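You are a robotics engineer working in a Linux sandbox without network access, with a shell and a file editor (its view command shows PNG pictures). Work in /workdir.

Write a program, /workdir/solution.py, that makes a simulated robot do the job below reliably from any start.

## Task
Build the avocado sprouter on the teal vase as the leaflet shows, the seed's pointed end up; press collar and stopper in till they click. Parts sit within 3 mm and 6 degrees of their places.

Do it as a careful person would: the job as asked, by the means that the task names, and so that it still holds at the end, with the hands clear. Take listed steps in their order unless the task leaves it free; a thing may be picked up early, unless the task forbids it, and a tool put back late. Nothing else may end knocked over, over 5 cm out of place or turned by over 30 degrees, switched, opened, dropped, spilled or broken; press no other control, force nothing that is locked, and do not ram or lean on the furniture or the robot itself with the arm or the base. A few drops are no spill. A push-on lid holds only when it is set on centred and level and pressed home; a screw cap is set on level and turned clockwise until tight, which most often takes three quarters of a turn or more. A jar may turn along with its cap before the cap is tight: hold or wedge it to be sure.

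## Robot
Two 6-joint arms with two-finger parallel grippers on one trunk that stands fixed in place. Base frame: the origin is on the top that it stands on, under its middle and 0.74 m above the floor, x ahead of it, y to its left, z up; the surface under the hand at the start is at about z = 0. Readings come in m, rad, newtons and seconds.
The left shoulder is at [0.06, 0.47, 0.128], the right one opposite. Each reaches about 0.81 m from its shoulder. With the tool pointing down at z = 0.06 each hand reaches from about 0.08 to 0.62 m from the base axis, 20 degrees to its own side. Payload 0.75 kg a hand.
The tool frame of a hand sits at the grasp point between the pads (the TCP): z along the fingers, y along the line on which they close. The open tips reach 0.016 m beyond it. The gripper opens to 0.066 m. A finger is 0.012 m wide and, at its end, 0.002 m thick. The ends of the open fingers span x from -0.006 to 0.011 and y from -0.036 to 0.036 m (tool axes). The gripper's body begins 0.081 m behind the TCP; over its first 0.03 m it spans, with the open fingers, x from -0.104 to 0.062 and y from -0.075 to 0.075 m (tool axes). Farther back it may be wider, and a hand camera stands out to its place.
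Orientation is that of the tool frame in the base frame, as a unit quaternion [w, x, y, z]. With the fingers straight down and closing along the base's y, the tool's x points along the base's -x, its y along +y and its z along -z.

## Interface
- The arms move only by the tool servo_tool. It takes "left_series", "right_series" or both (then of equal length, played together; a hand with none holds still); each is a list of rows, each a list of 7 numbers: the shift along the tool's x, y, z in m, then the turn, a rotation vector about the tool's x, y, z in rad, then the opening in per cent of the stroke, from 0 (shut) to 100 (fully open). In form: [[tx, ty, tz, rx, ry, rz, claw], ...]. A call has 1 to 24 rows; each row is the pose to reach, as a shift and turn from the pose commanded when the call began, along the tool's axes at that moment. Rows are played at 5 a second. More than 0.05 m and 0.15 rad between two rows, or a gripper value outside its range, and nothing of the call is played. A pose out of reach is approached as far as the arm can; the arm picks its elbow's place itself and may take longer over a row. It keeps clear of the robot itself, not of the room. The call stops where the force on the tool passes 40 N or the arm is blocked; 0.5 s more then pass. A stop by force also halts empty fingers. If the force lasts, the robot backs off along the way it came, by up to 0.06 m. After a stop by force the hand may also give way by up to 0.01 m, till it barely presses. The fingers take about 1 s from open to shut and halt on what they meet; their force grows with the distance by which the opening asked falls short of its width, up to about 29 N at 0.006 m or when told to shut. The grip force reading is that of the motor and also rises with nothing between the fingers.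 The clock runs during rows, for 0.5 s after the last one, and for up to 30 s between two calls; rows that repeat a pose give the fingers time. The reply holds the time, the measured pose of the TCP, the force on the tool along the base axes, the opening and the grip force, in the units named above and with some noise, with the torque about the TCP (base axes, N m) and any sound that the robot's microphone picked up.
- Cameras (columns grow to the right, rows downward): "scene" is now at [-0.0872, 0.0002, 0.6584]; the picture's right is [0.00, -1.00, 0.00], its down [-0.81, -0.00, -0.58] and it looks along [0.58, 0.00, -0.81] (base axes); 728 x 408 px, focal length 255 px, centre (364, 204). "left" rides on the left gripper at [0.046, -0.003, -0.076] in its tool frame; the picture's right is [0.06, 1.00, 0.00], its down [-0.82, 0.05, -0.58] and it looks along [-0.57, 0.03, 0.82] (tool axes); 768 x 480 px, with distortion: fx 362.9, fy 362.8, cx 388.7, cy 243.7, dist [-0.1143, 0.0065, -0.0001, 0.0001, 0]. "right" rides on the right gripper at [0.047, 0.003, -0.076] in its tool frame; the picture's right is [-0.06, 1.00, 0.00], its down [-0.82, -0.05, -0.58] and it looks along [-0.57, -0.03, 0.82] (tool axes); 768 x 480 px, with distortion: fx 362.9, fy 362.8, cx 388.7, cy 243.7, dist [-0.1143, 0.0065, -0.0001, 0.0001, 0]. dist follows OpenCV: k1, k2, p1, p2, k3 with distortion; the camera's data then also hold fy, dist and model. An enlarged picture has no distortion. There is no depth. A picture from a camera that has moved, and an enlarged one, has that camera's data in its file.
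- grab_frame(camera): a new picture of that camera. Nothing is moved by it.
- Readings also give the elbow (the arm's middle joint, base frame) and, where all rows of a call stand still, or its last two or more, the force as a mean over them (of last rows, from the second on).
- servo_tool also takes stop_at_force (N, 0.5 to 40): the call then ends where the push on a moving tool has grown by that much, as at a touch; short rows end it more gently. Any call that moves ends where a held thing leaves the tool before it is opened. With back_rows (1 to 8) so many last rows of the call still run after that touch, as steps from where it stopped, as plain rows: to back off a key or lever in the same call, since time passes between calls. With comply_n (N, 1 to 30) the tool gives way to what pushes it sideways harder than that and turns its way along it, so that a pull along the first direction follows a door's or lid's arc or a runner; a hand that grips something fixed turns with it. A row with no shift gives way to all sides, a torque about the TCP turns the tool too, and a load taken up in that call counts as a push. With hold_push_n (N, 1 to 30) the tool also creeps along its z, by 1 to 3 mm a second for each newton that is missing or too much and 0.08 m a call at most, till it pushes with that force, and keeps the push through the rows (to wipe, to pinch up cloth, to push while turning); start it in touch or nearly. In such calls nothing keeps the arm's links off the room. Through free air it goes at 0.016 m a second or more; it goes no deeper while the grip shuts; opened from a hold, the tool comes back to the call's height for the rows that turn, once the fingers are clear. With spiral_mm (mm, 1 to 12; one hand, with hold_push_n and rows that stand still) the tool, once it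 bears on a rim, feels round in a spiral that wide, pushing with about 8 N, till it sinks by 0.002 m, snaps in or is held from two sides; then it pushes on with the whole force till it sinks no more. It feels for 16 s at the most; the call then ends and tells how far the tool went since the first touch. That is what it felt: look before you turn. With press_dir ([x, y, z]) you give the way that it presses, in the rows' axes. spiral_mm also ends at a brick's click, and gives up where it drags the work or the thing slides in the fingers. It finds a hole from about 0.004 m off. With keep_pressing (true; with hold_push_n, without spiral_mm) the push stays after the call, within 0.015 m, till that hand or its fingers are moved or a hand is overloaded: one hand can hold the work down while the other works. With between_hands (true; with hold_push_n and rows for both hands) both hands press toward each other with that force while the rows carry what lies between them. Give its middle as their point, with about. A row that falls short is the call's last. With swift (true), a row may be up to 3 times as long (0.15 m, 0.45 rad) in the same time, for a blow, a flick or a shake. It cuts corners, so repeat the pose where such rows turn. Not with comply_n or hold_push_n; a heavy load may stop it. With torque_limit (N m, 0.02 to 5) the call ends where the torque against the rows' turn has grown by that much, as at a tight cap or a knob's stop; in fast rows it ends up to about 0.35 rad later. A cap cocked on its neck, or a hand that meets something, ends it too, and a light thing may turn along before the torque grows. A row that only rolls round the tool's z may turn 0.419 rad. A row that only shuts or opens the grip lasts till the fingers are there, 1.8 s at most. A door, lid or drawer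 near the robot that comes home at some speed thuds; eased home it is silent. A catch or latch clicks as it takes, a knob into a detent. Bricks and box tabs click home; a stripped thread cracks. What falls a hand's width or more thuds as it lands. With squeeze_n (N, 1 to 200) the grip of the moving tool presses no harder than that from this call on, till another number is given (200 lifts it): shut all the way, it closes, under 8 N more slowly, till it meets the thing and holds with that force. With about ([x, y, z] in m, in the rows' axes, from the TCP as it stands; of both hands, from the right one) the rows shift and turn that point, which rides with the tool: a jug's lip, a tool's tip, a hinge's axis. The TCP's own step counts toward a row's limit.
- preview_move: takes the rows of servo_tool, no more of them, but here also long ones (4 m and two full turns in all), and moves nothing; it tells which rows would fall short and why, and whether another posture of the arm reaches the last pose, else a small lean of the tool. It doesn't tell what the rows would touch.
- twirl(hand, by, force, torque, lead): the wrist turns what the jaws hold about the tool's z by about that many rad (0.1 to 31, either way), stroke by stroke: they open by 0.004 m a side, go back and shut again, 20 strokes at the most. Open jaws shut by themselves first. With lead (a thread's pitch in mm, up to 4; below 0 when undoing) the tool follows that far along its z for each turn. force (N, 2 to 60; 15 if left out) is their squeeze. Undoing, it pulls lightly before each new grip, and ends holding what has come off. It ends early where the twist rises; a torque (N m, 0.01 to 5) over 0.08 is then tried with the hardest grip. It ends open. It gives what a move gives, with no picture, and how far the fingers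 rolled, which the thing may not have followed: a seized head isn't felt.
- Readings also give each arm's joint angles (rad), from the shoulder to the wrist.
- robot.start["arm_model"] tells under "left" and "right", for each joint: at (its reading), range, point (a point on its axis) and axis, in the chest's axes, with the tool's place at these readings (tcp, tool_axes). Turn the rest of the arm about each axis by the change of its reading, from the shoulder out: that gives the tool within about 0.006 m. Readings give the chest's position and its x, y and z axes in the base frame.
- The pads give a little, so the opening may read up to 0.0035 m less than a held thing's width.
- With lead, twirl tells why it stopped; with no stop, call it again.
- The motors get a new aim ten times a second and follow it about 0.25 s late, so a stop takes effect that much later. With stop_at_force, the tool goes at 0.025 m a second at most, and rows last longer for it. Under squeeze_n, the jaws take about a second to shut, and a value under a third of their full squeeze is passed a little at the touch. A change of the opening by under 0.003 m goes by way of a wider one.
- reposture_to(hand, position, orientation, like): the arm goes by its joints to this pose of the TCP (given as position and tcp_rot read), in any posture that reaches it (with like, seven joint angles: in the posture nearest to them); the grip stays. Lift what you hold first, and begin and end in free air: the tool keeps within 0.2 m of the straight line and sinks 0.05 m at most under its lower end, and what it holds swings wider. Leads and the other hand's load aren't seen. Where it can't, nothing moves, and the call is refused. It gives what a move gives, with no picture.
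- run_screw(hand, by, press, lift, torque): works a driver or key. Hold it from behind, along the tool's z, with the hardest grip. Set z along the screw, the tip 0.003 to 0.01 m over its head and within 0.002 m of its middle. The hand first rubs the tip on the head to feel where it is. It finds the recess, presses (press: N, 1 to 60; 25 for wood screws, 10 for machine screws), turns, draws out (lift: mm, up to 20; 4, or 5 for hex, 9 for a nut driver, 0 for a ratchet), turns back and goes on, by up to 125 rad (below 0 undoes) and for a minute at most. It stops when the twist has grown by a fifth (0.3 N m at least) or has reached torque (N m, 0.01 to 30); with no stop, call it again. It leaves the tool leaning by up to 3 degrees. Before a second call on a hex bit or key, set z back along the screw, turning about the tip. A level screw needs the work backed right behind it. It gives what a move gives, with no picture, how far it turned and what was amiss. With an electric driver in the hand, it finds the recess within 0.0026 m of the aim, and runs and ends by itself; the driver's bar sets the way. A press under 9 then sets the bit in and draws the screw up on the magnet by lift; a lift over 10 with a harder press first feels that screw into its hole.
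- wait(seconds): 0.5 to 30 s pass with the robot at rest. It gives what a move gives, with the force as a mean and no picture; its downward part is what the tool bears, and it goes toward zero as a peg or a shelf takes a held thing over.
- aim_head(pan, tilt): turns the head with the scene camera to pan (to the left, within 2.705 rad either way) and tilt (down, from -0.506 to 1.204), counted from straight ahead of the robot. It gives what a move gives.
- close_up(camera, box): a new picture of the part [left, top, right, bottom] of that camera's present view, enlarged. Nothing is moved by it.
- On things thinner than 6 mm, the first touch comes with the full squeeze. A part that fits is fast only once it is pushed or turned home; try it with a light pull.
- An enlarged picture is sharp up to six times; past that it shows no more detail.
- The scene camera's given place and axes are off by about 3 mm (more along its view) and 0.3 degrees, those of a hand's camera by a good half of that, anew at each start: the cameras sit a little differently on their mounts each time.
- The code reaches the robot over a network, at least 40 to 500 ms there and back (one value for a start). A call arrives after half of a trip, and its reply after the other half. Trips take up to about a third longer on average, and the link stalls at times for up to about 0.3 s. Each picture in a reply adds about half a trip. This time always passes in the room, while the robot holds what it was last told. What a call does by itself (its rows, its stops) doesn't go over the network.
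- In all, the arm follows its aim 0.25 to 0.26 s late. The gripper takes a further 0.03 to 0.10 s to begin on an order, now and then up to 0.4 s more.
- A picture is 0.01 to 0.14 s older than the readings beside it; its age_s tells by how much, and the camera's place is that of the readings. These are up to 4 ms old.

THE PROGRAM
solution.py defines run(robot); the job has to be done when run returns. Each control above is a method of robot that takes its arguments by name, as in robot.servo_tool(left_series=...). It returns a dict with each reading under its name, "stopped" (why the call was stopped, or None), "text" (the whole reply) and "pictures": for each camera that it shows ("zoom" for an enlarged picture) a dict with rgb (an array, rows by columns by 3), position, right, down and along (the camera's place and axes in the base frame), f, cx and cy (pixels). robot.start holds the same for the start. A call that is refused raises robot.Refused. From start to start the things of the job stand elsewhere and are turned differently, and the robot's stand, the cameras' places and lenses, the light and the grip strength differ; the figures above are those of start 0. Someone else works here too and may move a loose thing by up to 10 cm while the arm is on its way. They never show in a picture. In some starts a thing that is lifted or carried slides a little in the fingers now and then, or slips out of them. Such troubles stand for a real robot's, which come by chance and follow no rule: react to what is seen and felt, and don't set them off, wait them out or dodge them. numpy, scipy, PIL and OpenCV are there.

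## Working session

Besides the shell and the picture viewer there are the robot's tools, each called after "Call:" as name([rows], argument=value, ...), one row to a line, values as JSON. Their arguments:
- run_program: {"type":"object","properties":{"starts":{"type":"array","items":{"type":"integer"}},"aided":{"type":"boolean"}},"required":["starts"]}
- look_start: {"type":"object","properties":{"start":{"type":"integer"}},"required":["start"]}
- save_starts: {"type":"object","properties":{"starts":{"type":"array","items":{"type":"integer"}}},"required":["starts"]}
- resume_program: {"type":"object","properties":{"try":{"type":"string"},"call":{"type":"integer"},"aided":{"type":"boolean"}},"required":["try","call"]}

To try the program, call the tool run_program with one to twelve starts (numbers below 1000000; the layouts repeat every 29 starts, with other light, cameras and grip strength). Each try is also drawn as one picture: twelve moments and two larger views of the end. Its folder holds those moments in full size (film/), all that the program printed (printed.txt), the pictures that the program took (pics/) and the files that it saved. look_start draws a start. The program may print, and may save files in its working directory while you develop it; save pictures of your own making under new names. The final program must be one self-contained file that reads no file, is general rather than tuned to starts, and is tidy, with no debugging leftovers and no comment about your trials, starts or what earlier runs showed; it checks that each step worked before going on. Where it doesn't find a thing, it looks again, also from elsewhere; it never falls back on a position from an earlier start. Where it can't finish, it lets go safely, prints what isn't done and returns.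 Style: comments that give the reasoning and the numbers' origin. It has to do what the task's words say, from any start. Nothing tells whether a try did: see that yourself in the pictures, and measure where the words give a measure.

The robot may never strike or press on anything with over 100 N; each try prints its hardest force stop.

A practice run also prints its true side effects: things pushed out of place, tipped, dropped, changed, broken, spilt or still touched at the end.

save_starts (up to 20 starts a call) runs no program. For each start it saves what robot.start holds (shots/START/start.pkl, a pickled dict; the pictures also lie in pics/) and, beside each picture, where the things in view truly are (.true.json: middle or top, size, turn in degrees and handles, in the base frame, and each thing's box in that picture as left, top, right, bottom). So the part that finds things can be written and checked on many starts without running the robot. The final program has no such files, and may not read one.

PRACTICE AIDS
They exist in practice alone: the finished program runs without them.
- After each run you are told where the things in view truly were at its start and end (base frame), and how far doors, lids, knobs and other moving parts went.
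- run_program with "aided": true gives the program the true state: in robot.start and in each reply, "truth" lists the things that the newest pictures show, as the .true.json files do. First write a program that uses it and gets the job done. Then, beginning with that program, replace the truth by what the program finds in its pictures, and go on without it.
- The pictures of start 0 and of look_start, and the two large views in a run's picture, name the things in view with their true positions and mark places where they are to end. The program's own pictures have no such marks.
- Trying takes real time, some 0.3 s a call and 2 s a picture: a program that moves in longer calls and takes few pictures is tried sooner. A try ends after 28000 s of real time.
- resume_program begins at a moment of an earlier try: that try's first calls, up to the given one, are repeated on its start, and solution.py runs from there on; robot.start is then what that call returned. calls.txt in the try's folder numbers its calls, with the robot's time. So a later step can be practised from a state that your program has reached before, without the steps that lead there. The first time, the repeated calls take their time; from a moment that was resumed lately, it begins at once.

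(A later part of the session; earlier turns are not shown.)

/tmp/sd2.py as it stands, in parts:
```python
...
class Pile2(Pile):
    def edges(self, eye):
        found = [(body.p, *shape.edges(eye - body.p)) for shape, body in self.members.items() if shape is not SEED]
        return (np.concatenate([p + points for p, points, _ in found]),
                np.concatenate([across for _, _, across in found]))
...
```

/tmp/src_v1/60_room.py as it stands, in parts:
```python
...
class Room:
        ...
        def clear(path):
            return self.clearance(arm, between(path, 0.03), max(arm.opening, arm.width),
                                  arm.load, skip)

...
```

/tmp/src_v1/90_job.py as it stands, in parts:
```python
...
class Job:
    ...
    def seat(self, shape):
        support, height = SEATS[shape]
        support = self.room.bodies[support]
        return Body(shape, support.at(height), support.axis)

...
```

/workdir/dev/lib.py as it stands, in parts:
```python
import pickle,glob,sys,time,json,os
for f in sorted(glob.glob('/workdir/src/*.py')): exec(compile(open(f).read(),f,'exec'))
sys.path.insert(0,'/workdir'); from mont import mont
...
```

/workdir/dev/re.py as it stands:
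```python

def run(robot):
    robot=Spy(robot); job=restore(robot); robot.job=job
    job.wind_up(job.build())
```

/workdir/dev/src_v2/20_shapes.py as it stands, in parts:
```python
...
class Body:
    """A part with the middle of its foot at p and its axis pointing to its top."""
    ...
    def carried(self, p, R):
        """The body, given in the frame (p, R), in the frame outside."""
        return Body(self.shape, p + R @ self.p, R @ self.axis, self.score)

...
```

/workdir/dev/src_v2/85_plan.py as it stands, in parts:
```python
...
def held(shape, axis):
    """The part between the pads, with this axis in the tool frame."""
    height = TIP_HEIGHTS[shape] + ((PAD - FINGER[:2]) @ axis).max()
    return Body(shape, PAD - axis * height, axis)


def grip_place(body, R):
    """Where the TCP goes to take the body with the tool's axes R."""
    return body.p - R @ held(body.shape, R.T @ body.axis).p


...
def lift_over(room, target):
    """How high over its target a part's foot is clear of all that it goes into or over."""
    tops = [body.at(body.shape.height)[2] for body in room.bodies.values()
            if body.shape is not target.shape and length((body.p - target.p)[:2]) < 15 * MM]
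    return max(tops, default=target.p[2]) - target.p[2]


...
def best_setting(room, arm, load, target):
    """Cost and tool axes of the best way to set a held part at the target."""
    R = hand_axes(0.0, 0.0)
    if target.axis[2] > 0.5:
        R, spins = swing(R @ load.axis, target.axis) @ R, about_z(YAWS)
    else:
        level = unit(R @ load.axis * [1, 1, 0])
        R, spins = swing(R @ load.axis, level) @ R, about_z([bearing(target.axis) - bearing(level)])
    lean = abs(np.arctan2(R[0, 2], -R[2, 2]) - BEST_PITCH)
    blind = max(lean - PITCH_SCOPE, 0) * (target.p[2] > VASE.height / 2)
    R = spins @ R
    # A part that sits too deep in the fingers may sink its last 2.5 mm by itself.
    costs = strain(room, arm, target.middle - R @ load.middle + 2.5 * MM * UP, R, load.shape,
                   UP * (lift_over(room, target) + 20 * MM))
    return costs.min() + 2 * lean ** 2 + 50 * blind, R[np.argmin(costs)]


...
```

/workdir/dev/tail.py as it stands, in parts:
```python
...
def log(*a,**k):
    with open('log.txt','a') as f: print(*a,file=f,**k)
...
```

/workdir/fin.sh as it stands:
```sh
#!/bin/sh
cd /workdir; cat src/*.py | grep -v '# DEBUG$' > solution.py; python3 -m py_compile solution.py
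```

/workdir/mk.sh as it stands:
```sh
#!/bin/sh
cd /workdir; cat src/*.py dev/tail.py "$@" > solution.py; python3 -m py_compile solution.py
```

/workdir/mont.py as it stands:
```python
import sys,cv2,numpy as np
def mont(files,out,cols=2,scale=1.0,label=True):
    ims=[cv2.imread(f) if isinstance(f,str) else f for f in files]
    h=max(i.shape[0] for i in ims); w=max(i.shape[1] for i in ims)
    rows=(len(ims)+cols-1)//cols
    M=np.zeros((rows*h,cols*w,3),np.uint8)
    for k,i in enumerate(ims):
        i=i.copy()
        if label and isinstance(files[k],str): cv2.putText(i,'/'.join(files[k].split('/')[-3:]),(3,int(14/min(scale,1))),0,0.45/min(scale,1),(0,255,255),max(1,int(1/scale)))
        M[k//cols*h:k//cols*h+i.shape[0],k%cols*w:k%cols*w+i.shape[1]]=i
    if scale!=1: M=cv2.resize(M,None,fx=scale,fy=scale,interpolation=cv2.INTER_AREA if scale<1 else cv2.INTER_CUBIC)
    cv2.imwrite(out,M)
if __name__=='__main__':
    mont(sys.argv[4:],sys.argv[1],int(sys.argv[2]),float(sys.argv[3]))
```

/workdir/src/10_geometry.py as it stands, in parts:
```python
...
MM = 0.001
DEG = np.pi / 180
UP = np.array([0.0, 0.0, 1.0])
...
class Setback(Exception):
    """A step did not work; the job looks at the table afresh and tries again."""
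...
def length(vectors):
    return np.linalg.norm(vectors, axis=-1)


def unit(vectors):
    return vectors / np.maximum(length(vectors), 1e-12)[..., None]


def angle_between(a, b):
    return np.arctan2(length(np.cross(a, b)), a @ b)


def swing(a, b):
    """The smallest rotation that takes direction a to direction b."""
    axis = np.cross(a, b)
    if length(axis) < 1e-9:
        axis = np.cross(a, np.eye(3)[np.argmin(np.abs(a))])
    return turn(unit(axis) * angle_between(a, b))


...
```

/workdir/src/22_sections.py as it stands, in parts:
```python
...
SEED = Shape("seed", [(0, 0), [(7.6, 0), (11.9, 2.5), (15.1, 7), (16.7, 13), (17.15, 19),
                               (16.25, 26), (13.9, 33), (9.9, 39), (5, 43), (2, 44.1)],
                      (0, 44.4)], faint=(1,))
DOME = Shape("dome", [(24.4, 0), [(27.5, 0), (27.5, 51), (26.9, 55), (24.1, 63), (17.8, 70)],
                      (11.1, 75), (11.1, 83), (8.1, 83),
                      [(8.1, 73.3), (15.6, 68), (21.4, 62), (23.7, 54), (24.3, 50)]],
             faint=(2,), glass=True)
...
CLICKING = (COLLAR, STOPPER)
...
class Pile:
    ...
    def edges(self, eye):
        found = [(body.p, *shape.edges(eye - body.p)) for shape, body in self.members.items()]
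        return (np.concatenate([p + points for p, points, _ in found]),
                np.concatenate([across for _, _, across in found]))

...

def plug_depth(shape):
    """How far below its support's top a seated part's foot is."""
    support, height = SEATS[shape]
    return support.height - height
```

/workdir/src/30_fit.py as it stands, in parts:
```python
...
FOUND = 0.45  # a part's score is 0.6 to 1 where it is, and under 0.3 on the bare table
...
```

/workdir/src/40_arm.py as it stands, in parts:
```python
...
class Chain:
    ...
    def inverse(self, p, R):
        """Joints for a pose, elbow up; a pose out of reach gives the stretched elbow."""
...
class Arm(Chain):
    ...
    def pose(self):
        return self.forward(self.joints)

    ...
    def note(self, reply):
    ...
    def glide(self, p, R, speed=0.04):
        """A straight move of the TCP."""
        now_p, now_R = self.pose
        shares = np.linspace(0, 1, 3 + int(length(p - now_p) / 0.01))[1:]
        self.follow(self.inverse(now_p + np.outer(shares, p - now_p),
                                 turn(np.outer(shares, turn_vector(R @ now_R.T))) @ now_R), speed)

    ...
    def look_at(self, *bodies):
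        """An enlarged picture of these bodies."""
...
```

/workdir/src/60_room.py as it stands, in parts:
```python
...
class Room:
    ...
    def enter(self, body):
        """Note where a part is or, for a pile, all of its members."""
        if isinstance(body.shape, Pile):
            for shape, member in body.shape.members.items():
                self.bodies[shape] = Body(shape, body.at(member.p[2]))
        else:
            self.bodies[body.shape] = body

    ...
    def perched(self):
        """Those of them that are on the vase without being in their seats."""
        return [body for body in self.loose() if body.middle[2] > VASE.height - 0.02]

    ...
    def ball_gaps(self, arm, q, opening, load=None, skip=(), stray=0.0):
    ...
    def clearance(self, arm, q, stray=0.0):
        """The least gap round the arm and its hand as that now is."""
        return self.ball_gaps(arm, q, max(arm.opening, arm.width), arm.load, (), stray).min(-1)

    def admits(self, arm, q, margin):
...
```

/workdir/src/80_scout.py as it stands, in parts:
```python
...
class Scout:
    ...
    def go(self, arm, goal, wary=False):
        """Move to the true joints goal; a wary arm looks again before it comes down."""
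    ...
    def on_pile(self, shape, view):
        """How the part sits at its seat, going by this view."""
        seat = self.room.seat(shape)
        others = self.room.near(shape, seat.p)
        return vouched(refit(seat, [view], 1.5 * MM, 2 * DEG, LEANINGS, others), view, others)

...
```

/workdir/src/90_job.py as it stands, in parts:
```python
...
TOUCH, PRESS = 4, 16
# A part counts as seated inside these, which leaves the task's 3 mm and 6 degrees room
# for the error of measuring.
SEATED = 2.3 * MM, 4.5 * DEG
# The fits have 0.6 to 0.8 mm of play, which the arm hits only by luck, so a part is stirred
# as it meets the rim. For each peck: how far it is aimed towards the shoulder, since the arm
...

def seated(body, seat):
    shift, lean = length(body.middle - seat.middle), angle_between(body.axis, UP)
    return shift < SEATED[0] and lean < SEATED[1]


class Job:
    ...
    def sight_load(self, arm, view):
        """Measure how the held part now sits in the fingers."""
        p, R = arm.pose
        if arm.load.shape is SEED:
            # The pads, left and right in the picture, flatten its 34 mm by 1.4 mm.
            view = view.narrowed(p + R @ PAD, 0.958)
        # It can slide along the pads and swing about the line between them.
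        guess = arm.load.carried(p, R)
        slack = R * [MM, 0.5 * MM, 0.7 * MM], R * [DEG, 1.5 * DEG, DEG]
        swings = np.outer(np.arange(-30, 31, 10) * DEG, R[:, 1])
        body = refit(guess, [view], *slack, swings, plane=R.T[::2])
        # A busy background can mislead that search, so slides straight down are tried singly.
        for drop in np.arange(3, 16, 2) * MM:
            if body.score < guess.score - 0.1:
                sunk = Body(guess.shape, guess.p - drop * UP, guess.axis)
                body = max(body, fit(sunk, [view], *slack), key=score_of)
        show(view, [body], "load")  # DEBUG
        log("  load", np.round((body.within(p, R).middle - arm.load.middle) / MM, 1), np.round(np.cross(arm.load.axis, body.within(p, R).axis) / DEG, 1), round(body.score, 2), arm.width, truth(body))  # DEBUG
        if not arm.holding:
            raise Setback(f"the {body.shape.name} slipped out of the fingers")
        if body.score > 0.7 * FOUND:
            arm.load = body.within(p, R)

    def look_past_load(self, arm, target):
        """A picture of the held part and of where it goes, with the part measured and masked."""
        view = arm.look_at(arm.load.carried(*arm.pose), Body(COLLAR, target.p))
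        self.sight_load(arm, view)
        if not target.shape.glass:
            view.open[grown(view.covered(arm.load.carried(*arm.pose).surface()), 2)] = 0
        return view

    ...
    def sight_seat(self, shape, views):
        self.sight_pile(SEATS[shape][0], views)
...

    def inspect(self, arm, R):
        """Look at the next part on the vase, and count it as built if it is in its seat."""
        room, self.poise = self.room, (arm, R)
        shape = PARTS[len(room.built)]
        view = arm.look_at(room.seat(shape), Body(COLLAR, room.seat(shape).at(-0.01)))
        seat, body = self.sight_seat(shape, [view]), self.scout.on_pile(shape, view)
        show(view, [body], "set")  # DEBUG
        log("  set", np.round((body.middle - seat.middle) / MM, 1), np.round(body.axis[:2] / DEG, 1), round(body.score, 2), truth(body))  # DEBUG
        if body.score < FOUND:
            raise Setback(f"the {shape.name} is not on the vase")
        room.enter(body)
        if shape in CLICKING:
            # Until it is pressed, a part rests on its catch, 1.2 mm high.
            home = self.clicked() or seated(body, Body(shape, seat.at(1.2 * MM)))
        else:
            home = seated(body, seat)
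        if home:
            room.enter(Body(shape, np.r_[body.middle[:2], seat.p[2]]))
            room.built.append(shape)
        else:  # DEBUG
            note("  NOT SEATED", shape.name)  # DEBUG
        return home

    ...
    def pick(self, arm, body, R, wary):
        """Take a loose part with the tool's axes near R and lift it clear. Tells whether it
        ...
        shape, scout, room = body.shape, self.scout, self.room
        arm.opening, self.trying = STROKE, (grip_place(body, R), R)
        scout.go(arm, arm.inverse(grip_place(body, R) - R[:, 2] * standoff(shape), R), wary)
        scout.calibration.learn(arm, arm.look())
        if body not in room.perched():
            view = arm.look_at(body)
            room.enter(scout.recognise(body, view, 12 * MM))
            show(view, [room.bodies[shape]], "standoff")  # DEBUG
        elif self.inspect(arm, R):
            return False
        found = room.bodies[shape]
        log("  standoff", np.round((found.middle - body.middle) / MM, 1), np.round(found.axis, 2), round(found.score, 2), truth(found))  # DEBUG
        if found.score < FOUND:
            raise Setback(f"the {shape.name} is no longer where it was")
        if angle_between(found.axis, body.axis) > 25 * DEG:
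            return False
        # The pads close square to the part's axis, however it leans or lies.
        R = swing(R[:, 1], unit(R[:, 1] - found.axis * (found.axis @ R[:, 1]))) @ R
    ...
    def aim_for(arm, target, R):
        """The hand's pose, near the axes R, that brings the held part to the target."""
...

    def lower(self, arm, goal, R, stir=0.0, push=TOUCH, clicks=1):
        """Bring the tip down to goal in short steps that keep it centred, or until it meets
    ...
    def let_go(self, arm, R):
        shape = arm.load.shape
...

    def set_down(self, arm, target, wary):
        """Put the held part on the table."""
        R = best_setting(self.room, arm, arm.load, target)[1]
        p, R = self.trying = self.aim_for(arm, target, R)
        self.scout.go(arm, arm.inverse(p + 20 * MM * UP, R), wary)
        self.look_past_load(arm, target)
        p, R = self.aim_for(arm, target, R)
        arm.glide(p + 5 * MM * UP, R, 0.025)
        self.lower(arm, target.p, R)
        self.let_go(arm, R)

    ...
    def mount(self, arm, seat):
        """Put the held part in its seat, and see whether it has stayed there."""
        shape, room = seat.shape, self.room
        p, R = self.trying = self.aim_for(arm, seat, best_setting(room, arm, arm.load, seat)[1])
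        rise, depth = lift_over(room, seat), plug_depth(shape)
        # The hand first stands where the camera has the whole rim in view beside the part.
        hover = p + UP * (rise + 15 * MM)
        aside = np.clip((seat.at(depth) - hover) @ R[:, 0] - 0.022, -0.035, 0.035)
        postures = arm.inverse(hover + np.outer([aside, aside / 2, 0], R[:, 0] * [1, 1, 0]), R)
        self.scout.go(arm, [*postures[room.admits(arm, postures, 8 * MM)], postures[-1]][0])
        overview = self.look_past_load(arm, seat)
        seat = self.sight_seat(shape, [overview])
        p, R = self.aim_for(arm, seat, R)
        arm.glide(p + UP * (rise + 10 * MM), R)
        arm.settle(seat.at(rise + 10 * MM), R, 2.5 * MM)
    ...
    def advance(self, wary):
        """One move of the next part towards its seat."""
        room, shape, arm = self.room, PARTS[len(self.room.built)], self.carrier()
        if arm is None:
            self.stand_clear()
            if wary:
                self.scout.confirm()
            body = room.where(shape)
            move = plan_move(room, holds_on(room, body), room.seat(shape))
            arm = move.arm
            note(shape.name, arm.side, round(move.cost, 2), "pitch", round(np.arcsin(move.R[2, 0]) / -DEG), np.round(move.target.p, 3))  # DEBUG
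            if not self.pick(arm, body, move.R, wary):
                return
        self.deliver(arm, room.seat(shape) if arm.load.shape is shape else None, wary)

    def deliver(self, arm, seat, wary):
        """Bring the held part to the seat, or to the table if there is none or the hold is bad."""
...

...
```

```bash
cd /workdir && cp -r src /tmp/src_v1 && python3 - <<'E'
def sub(f,a,b):
    f='src/'+f; s=open(f).read(); assert s.count(a)==1,(s.count(a),a); open(f,'w').write(s.replace(a,b))
import glob,os
def where(a): 
    r=[os.path.basename(f) for f in glob.glob('src/*.py') if a in open(f).read()]; assert len(r)==1,(r,a); return r[0]
def S(a,b): sub(where(a),a,b)
S("""        found = [(body.p, *shape.edges(eye - body.p)) for shape, body in self.members.items()]
""","""        # The seed stands loose in its bowl, so it is no guide to where the rest is.
        found = [(body.p, *shape.edges(eye - body.p))
                 for shape, body in self.members.items() if shape is not SEED]
""")
S('''def plug_depth(shape):''','''def slippage(shape):
    """How far a carried part may slide down, beyond the usual margins, and still be held.
    Only the dome has such a length of straight wall above the pads."""
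    return 30 * MM * (shape is DOME)


def plug_depth(shape):''')
S("""        return self.ball_gaps(arm, q, max(arm.opening, arm.width), arm.load, (), stray).min(-1)
""","""        load = arm.load
        if load and stray:
            load = Body(load.shape, load.p + [0, 0, slippage(load.shape)], load.axis)
        return self.ball_gaps(arm, q, max(arm.opening, arm.width), load, (), stray).min(-1)
""")
S('''"""The least gap round the arm and its hand as that now is."""''',
  '''"""The least gap round the arm and its hand as that now is. With stray, things may
        have been moved by that much, and the load may have slid."""''')
S("UP * (lift_over(room, target) + 20 * MM))","UP * (lift_over(room, target) + 20 * MM + slippage(load.shape)))")
S("for drop in np.arange(3, 16, 2) * MM:","for drop in np.arange(3 * MM, max(16 * MM, slippage(guess.shape)), 2 * MM):")
S("hover = p + UP * (rise + 15 * MM)","hover = p + UP * (rise + 15 * MM + slippage(shape))")
S("self.scout.go(arm, arm.inverse(p + 20 * MM * UP, R), wary)","self.scout.go(arm, arm.inverse(p + UP * (20 * MM + slippage(target.shape)), R), wary)")
S('''def seated(body, seat):
    shift, lean = length(body.middle - seat.middle), angle_between(body.axis, UP)
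    return shift < SEATED[0] and lean < SEATED[1]
''','''def seated(body, seat, share=0.76):
    """Whether a part is within this share of the task's 3 mm and 6 degrees; the rest is room
    for the error of measuring."""
    shift, lean = length(body.middle - seat.middle), angle_between(body.axis, UP)
    return shift < share * 3 * MM and lean < share * 6 * DEG
''')
S('''# A part counts as seated inside these, which leaves the task's 3 mm and 6 degrees room
# for the error of measuring.
SEATED = 2.3 * MM, 4.5 * DEG
''','')
S('''    def inspect(self, arm, R):''','''    def seed_fallen(self, view):
        """Nothing holds the seed, so it is checked through the glass as the dome goes on."""
        seed = self.scout.on_pile(SEED, view)
        log("  seed check", np.round((seed.middle - self.room.seat(SEED).middle) / MM, 1), np.round(seed.axis[:2] / DEG, 1), round(seed.score, 2))  # DEBUG
        return seed.score < 0.7 * FOUND or not seated(seed, self.room.seat(SEED), 1.0)

    def inspect(self, arm, R):''')
S('''        room.enter(body)
        if shape in CLICKING:
''','''        room.enter(body)
        if shape is DOME and self.seed_fallen(view):
            self.seize(arm, body, R)
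            return False
        if shape in CLICKING:
''')
S('''        elif self.inspect(arm, R):
''','''        elif self.inspect(arm, R) or arm.load:
''')
E
sed -n '/    def pick/,/    def aim_for/p;/    def mount/,/    def press/p' src/90_job.py | cut -c1-130
```

```text
    def pick(self, arm, body, R, wary):
        """Take a loose part with the tool's axes near R and lift it clear. Tells whether it
        has; a close look may show that another grip is needed, or none."""
        shape, scout, room = body.shape, self.scout, self.room
        arm.opening, self.trying = STROKE, (grip_place(body, R), R)
        scout.go(arm, arm.inverse(grip_place(body, R) - R[:, 2] * standoff(shape), R), wary)
        scout.calibration.learn(arm, arm.look())
        if body not in room.perched():
            view = arm.look_at(body)
            room.enter(scout.recognise(body, view, 12 * MM))
            show(view, [room.bodies[shape]], "standoff")  # DEBUG
        elif self.inspect(arm, R) or arm.load:
            return False
        found = room.bodies[shape]
        log("  standoff", np.round((found.middle - body.middle) / MM, 1), np.round(found.axis, 2), round(found.score, 2), truth(fo
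        if found.score < FOUND:
            raise Setback(f"the {shape.name} is no longer where it was")
        if angle_between(found.axis, body.axis) > 25 * DEG:
            return False
        # The pads close square to the part's axis, however it leans or lies.
        R = swing(R[:, 1], unit(R[:, 1] - found.axis * (found.axis @ R[:, 1]))) @ R
        p = grip_place(found, R)
        near = p - 0.6 * R[:, 2] * standoff(shape)
        arm.opening = jaws_for(shape)
        arm.glide(near, R)
        arm.settle(arm.tip((near, R)), R, 2 * MM)
        arm.glide(p + 1.5 * MM * UP, R, 0.025)
        log("  arrive", np.round((arm.pose[0] - p) / MM, 1))  # DEBUG
        arm.settle(arm.tip((p, R)), R, 0.8 * MM)
        arm.grip(0.0)
        log("  width", arm.width)  # DEBUG
        if not -6 * MM < arm.width - 2 * shape.radius < 2 * MM:
            arm.grip(jaws_for(shape))
            raise Setback(f"the fingers did not close on the {shape.name}")
        arm.load = room.bodies.pop(shape).within(*arm.pose)
        arm.load.p[1] -= arm.load.middle[1]  # closing centres it
        arm.glide(arm.pose[0] + (lift_over(room, found) + 20 * MM) * UP, R)
        self.sight_load(arm, arm.look_at(arm.load.carried(*arm.pose)))
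        return True

    @staticmethod
    def aim_for(arm, target, R):
    def mount(self, arm, seat):
        """Put the held part in its seat, and see whether it has stayed there."""
        shape, room = seat.shape, self.room
        p, R = self.trying = self.aim_for(arm, seat, best_setting(room, arm, arm.load, seat)[1])
        rise, depth = lift_over(room, seat), plug_depth(shape)
        # The hand first stands where the camera has the whole rim in view beside the part.
        hover = p + UP * (rise + 15 * MM + slippage(shape))
        aside = np.clip((seat.at(depth) - hover) @ R[:, 0] - 0.022, -0.035, 0.035)
        postures = arm.inverse(hover + np.outer([aside, aside / 2, 0], R[:, 0] * [1, 1, 0]), R)
        self.scout.go(arm, [*postures[room.admits(arm, postures, 8 * MM)], postures[-1]][0])
        overview = self.look_past_load(arm, seat)
        seat = self.sight_seat(shape, [overview])
        p, R = self.aim_for(arm, seat, R)
        arm.glide(p + UP * (rise + 10 * MM), R)
        arm.settle(seat.at(rise + 10 * MM), R, 2.5 * MM)
        # From this posture the elbow and wrist alone bring the part home, upright.
        entry = arm.flexed(arm.inverse(p, R), UP * (depth + 5 * MM))
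        if arm.tilt(entry, R) > MOST_TILT:
            entry = arm.inverse(p + UP * (depth + 5 * MM), R)
        arm.glide(*arm.forward(entry), 0.025)
        for inward, stir in PECKS:
            arm.settle(seat.at(depth + 5 * MM), R, 3 * MM)
            seat = self.sight_seat(shape, [overview, self.look_past_load(arm, seat)])
            R = self.aim_for(arm, seat, R)[1]
            self.args = arm, seat, R, depth  # DEBUG
            snapshot(self)  # DEBUG
            if self.peck(arm, seat, R, inward, stir):
                self.let_go(arm, R)
                self.inspect(arm, R)
                return
            note("  peck failed", shape.name, np.round((arm.tip() - seat.p) / MM, 1))  # DEBUG
        arm.glide(arm.pose[0] + UP * (rise + 10 * MM), R, 0.025)
        room.shunned.append(self.trying)

    def press(self):
```

```bash
cd /workdir && cat > /tmp/S.py <<'E'
import glob
def S(a,b):
    r=[f for f in glob.glob('/workdir/src/*.py') if a in open(f).read()]; assert len(r)==1,(r,a)
    s=open(r[0]).read(); assert s.count(a)==1,(s.count(a),a); open(r[0],'w').write(s.replace(a,b))
E
python3 - <<'E'
exec(open('/tmp/S.py').read())
S('''        """Take a loose part with the tool's axes near R and lift it clear. Tells whether it
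        has; a close look may show that another grip is needed, or none."""
''','''        """Go and take a loose part, unless a close look shows that it needs another grip or none."""
'''.replace("Go and take a loose part","Take a loose part"))
S('''        if body not in room.perched():
''','''        perched = body in room.perched()
        if not perched:
''')
S('''        elif self.inspect(arm, R) or arm.load:
            return False
''','''        elif self.inspect(arm, R) or arm.load:
            return
''')
S('''        if angle_between(found.axis, body.axis) > 25 * DEG:
            return False
        # The pads close square to the part's axis, however it leans or lies.
        R = swing(R[:, 1], unit(R[:, 1] - found.axis * (found.axis @ R[:, 1]))) @ R
        p = grip_place(found, R)
''','''        if angle_between(found.axis, body.axis) > 25 * DEG:
            return
        self.seize(arm, found, R)
        # A part that has slid for most of the lift is too near to falling; it is taken afresh.
        if not perched and length(arm.load.p - held(shape, arm.load.axis).p) > 12 * MM:
            note("  regrip")  # DEBUG
            self.lower(arm, found.p, arm.pose[1])
            self.let_go(arm, arm.pose[1])

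    def seize(self, arm, body, R):
        """Grip the part below the hand, with the tool's axes near R, and lift it clear."""
        shape, room = body.shape, self.room
        # The pads close square to the part's axis, however it leans or lies.
        R = swing(R[:, 1], unit(R[:, 1] - body.axis * (body.axis @ R[:, 1]))) @ R
        p = grip_place(body, R)
''')
S('''(lift_over(room, found) + 20 * MM) * UP, R)
        self.sight_load(arm, arm.look_at(arm.load.carried(*arm.pose)))
        return True
''','''(lift_over(room, body) + 20 * MM) * UP, R)
        self.sight_load(arm, arm.look_at(arm.load.carried(*arm.pose)))
''')
S('''            seat = self.sight_seat(shape, [overview, self.look_past_load(arm, seat)])
            R = self.aim_for(arm, seat, R)[1]
''','''            view = self.look_past_load(arm, seat)
            seat = self.sight_seat(shape, [overview, view])
            if fallen := shape is DOME and self.seed_fallen(view):
                break
            R = self.aim_for(arm, seat, R)[1]
''')
S('''        arm.glide(arm.pose[0] + UP * (rise + 10 * MM), R, 0.025)
        room.shunned''','''        arm.glide(arm.pose[0] + UP * (rise + 10 * MM), R, 0.025)
        if fallen:
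            room.built.pop()
            raise Setback("the seed has fallen over")
        room.shunned''')
S('''            if not self.pick(arm, body, move.R, wary):
                return
        self.deliver(arm, room.seat(shape) if arm.load.shape is shape else None, wary)
''','''            self.pick(arm, body, move.R, wary)
        if arm.load:
            self.deliver(arm, room.seat(shape) if arm.load.shape is shape else None, wary)
''')
S('''        """Look at the next part on the vase, and count it as built if it is in its seat."""''',
'''        """Look at the next part on the vase, and count it as built if it is in its seat.
        A dome over a fallen seed is lifted off again."""''')
E
ls runs/059_start60/state_*; echo "059_start60 270" > dev/resume.txt; ./mk.sh dev/re.py
```

```text
runs/059_start60/state_120.pkl
runs/059_start60/state_145.pkl
runs/059_start60/state_155.pkl
runs/059_start60/state_182.pkl
runs/059_start60/state_198.pkl
runs/059_start60/state_215.pkl
runs/059_start60/state_252.pkl
runs/059_start60/state_281.pkl
runs/059_start60/state_291.pkl
runs/059_start60/state_323.pkl
runs/059_start60/state_336.pkl
runs/059_start60/state_348.pkl
runs/059_start60/state_53.pkl
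runs/059_start60/state_82.pkl
runs/059_start60/state_94.pkl
```

```bash
cd /workdir && echo "059_start60 281" > dev/resume.txt
```

```text
(no output)
```

Call:
resume_program(try="059_start60", call=281)

```text
start 60: the program ran to its end; ended at 918 s after 232 calls; force stops 0; side effects: none; picture: runs/060_start60/film.png
truly, at the start (base frame, m): sprouting vase middle [0.204, 0.077, 0.056], turned 73.0 degrees; seed cradle middle [0.184, -0.033, 0.01], turned -63.0 degrees; avocado seed middle [0.417, -0.289, 0.022], turned 138.0 degrees; glass dome middle [0.246, -0.398, 0.042], turned 156.0 degrees; cork collar middle [0.257, -0.22, 0.016], turned 124.0 degrees; vent stopper middle [0.101, -0.18, 0.012], turned -116.0 degrees; sprouter leaflet middle [0.504, 0.031, 0.133], turned -93.0 degrees; sprouter parts tray middle [0.222, -0.22, 0.007], turned -90.0 degrees
truly, at the end (base frame, m): sprouting vase middle [0.205, 0.077, 0.056], turned 72.0 degrees; seed cradle middle [0.205, 0.078, 0.126], turned -29.0 degrees; avocado seed middle [0.204, 0.077, 0.145], turned -156.0 degrees; glass dome middle [0.204, 0.079, 0.167], turned -165.0 degrees; cork collar middle [0.205, 0.077, 0.115], turned 153.0 degrees; vent stopper middle [0.204, 0.079, 0.211], turned -117.0 degrees
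[284] dome left 0.29 pitch 18 [0.206 0.075 0.126]
[313] Setback: the seed has fallen over
[340] seed left 1.84 pitch -42 [0.205 0.074 0.123]
[350] Setback: the seed is not on the vase
[362] seed left 2.53 pitch -42 [0.205 0.074 0.123]
[372] Setback: the seed is not on the vase
[384] seed left 2.97 pitch 52 [0.205 0.074 0.123]
[393]   NOT SEATED seed
[425] dome left 0.35 pitch 10 [0.209 0.075 0.126]
[464] stopper left 1.14 pitch 25 [0.208 0.077 0.199]
[501] press
[510]    heard snap stopped None
The sprouter is built.
```

```bash
cd /workdir/runs/060_start60 && grep -v "^     q \|nudge\|confirm\|route\|lower" log.txt | cut -c1-120 | sed -n '1,75p' | grep -v "^    [a-z]\|spot\|found"; ls dbg_3*.jpg | tr '\n' ' '; python3 ../../mont.py /tmp/m.png 3 0.7 dbg_350_set.jpg dbg_372_set.jpg dbg_393_set.jpg
```

```text
  direct 0.29
[284] dome left 0.29 pitch 18 [0.206 0.075 0.126]
learn left 0.95 28 moved [0.  0.1 0.1] [-0.01 -0.    0.01] rms 0.23 0.35
      refit 0.58 0.62
  seat cradle [208.1  75.5   0.1] 0.58 [-0.2  0.1 -0. ] 0.48 | mine [207.9  75.6 126.3] 0.0
      refit 0.7 0.7
  set [-0.1  0.8 -0.2] [ 0.  -0.2] 0.72 | mine [207.7  76.4 166.9] 0.2
      refit 0.26 0.91
  seed check [-1.9  3.4 -1.1] [18.8 18.7] 0.27
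  arrive [-0.9  0.2 -1.3]
  width 0.0528
      refit 0.64 0.64
  load [-0.3  0.7 -0.3] [ 0.1 -0.2 -0. ] 0.64 0.0528 | mine [208.   76.6 224.9] 0.5
  direct 0.17
      refit 0.64 0.61
  load [-0.  -0.   0.1] [-0.   0.1  0. ] 0.64 0.0528 | mine [206.6  88.3 253. ] 0.4
      refit 0.65 0.65
  seat cradle [208.4  76.    0.1] 0.65 [-0.1  0.   0. ] 0.6 | mine [208.2  76.  126.3] 0.0
      refit 0.59 0.6
  load [ 0.1 -0.  -0.3] [ 0.  -0.3 -0. ] 0.59 0.0528 | mine [207.3  74.9 183.3] 0.5
      refit 0.65 0.65
  seat cradle [208.4  75.8   0.1] 0.65 [-0.1  0.1  0. ] 0.54 | mine [208.2  75.9 126.3] 0.0
      refit 0.44 0.72
  seed check [-1.6  6.1  1.5] [19.3 30.9] 0.0
[313] Setback: the seed has fallen over
tray 0.071
      refit 0.48 0.5
      refit 0.42 0.81
  perched? seed 0.79
  direct inf
      refit 0.32 0.68
  load [ 2.3 -0.   7.6] [-0.2 -4.4  0.1] 0.68 0.0521 | mine [161.8 -40.5  86.1] 4.5
  direct 1.84
[340] seed left 1.84 pitch -42 [0.205 0.074 0.123]
learn left 0.94 37 moved [-0.1  0.3 -0.3] [ 0.    0.03 -0.06] rms 0.27 0.36
      refit 0.72 0.75
  seat cradle [206.9  75.5  -1. ] 0.72 [-0.1  0.4 -0.1] 0.88 | mine [206.7  75.9 125.1] 0.0
      refit 0.55 0.95
  set [-2.6  3.5  0.2] [9.  5.4] 0.23 | mine [204.1  79.5 144. ] 10.5
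[350] Setback: the seed is not on the vase
tray 0.071
      refit 0.47 0.49
      refit 0.43 0.79
  perched? seed 0.84
  direct 2.53
[362] seed left 2.53 pitch -42 [0.205 0.074 0.123]
learn left 0.94 38 moved [-0.  0. -0.] [-0.01 -0.01 -0.02] rms 0.27 0.36
      refit 0.73 0.74
  seat cradle [207.   75.5  -1.1] 0.73 [-0.2  0.4 -0.1] 0.88 | mine [206.8  75.9 125. ] 0.0
      refit 0.54 0.99
  set [-2.8  3.8  0.9] [10.1  5.7] 0.3 | mine [204.1  79.6 144.6] 11.7
[372] Setback: the seed is not on the vase
tray 0.072
      refit 0.48 0.49
dbg_304_load.jpg dbg_307_load.jpg dbg_307_seat.jpg dbg_312_load.jpg dbg_312_seat.jpg dbg_322_find.jpg dbg_323_find.jpg dbg_331_load.jpg dbg_350_seat.jpg dbg_350_set.jpg dbg_359_find.jpg dbg_360_find.jpg dbg_361_find.jpg dbg_372_seat.jpg dbg_372_set.jpg dbg_381_find.jpg dbg_382_find.jpg dbg_383_find.jpg dbg_393_seat.jpg dbg_393_set.jpg dbg_399_load.jpg 
```

View /tmp/m.png

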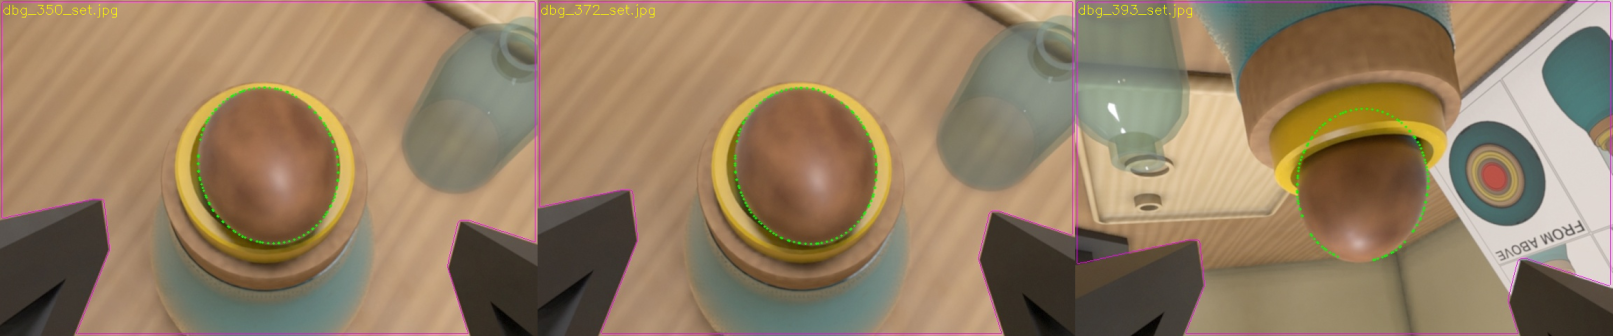

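```bash
cd /workdir && ./mk.sh
```

```text
(no output)
```

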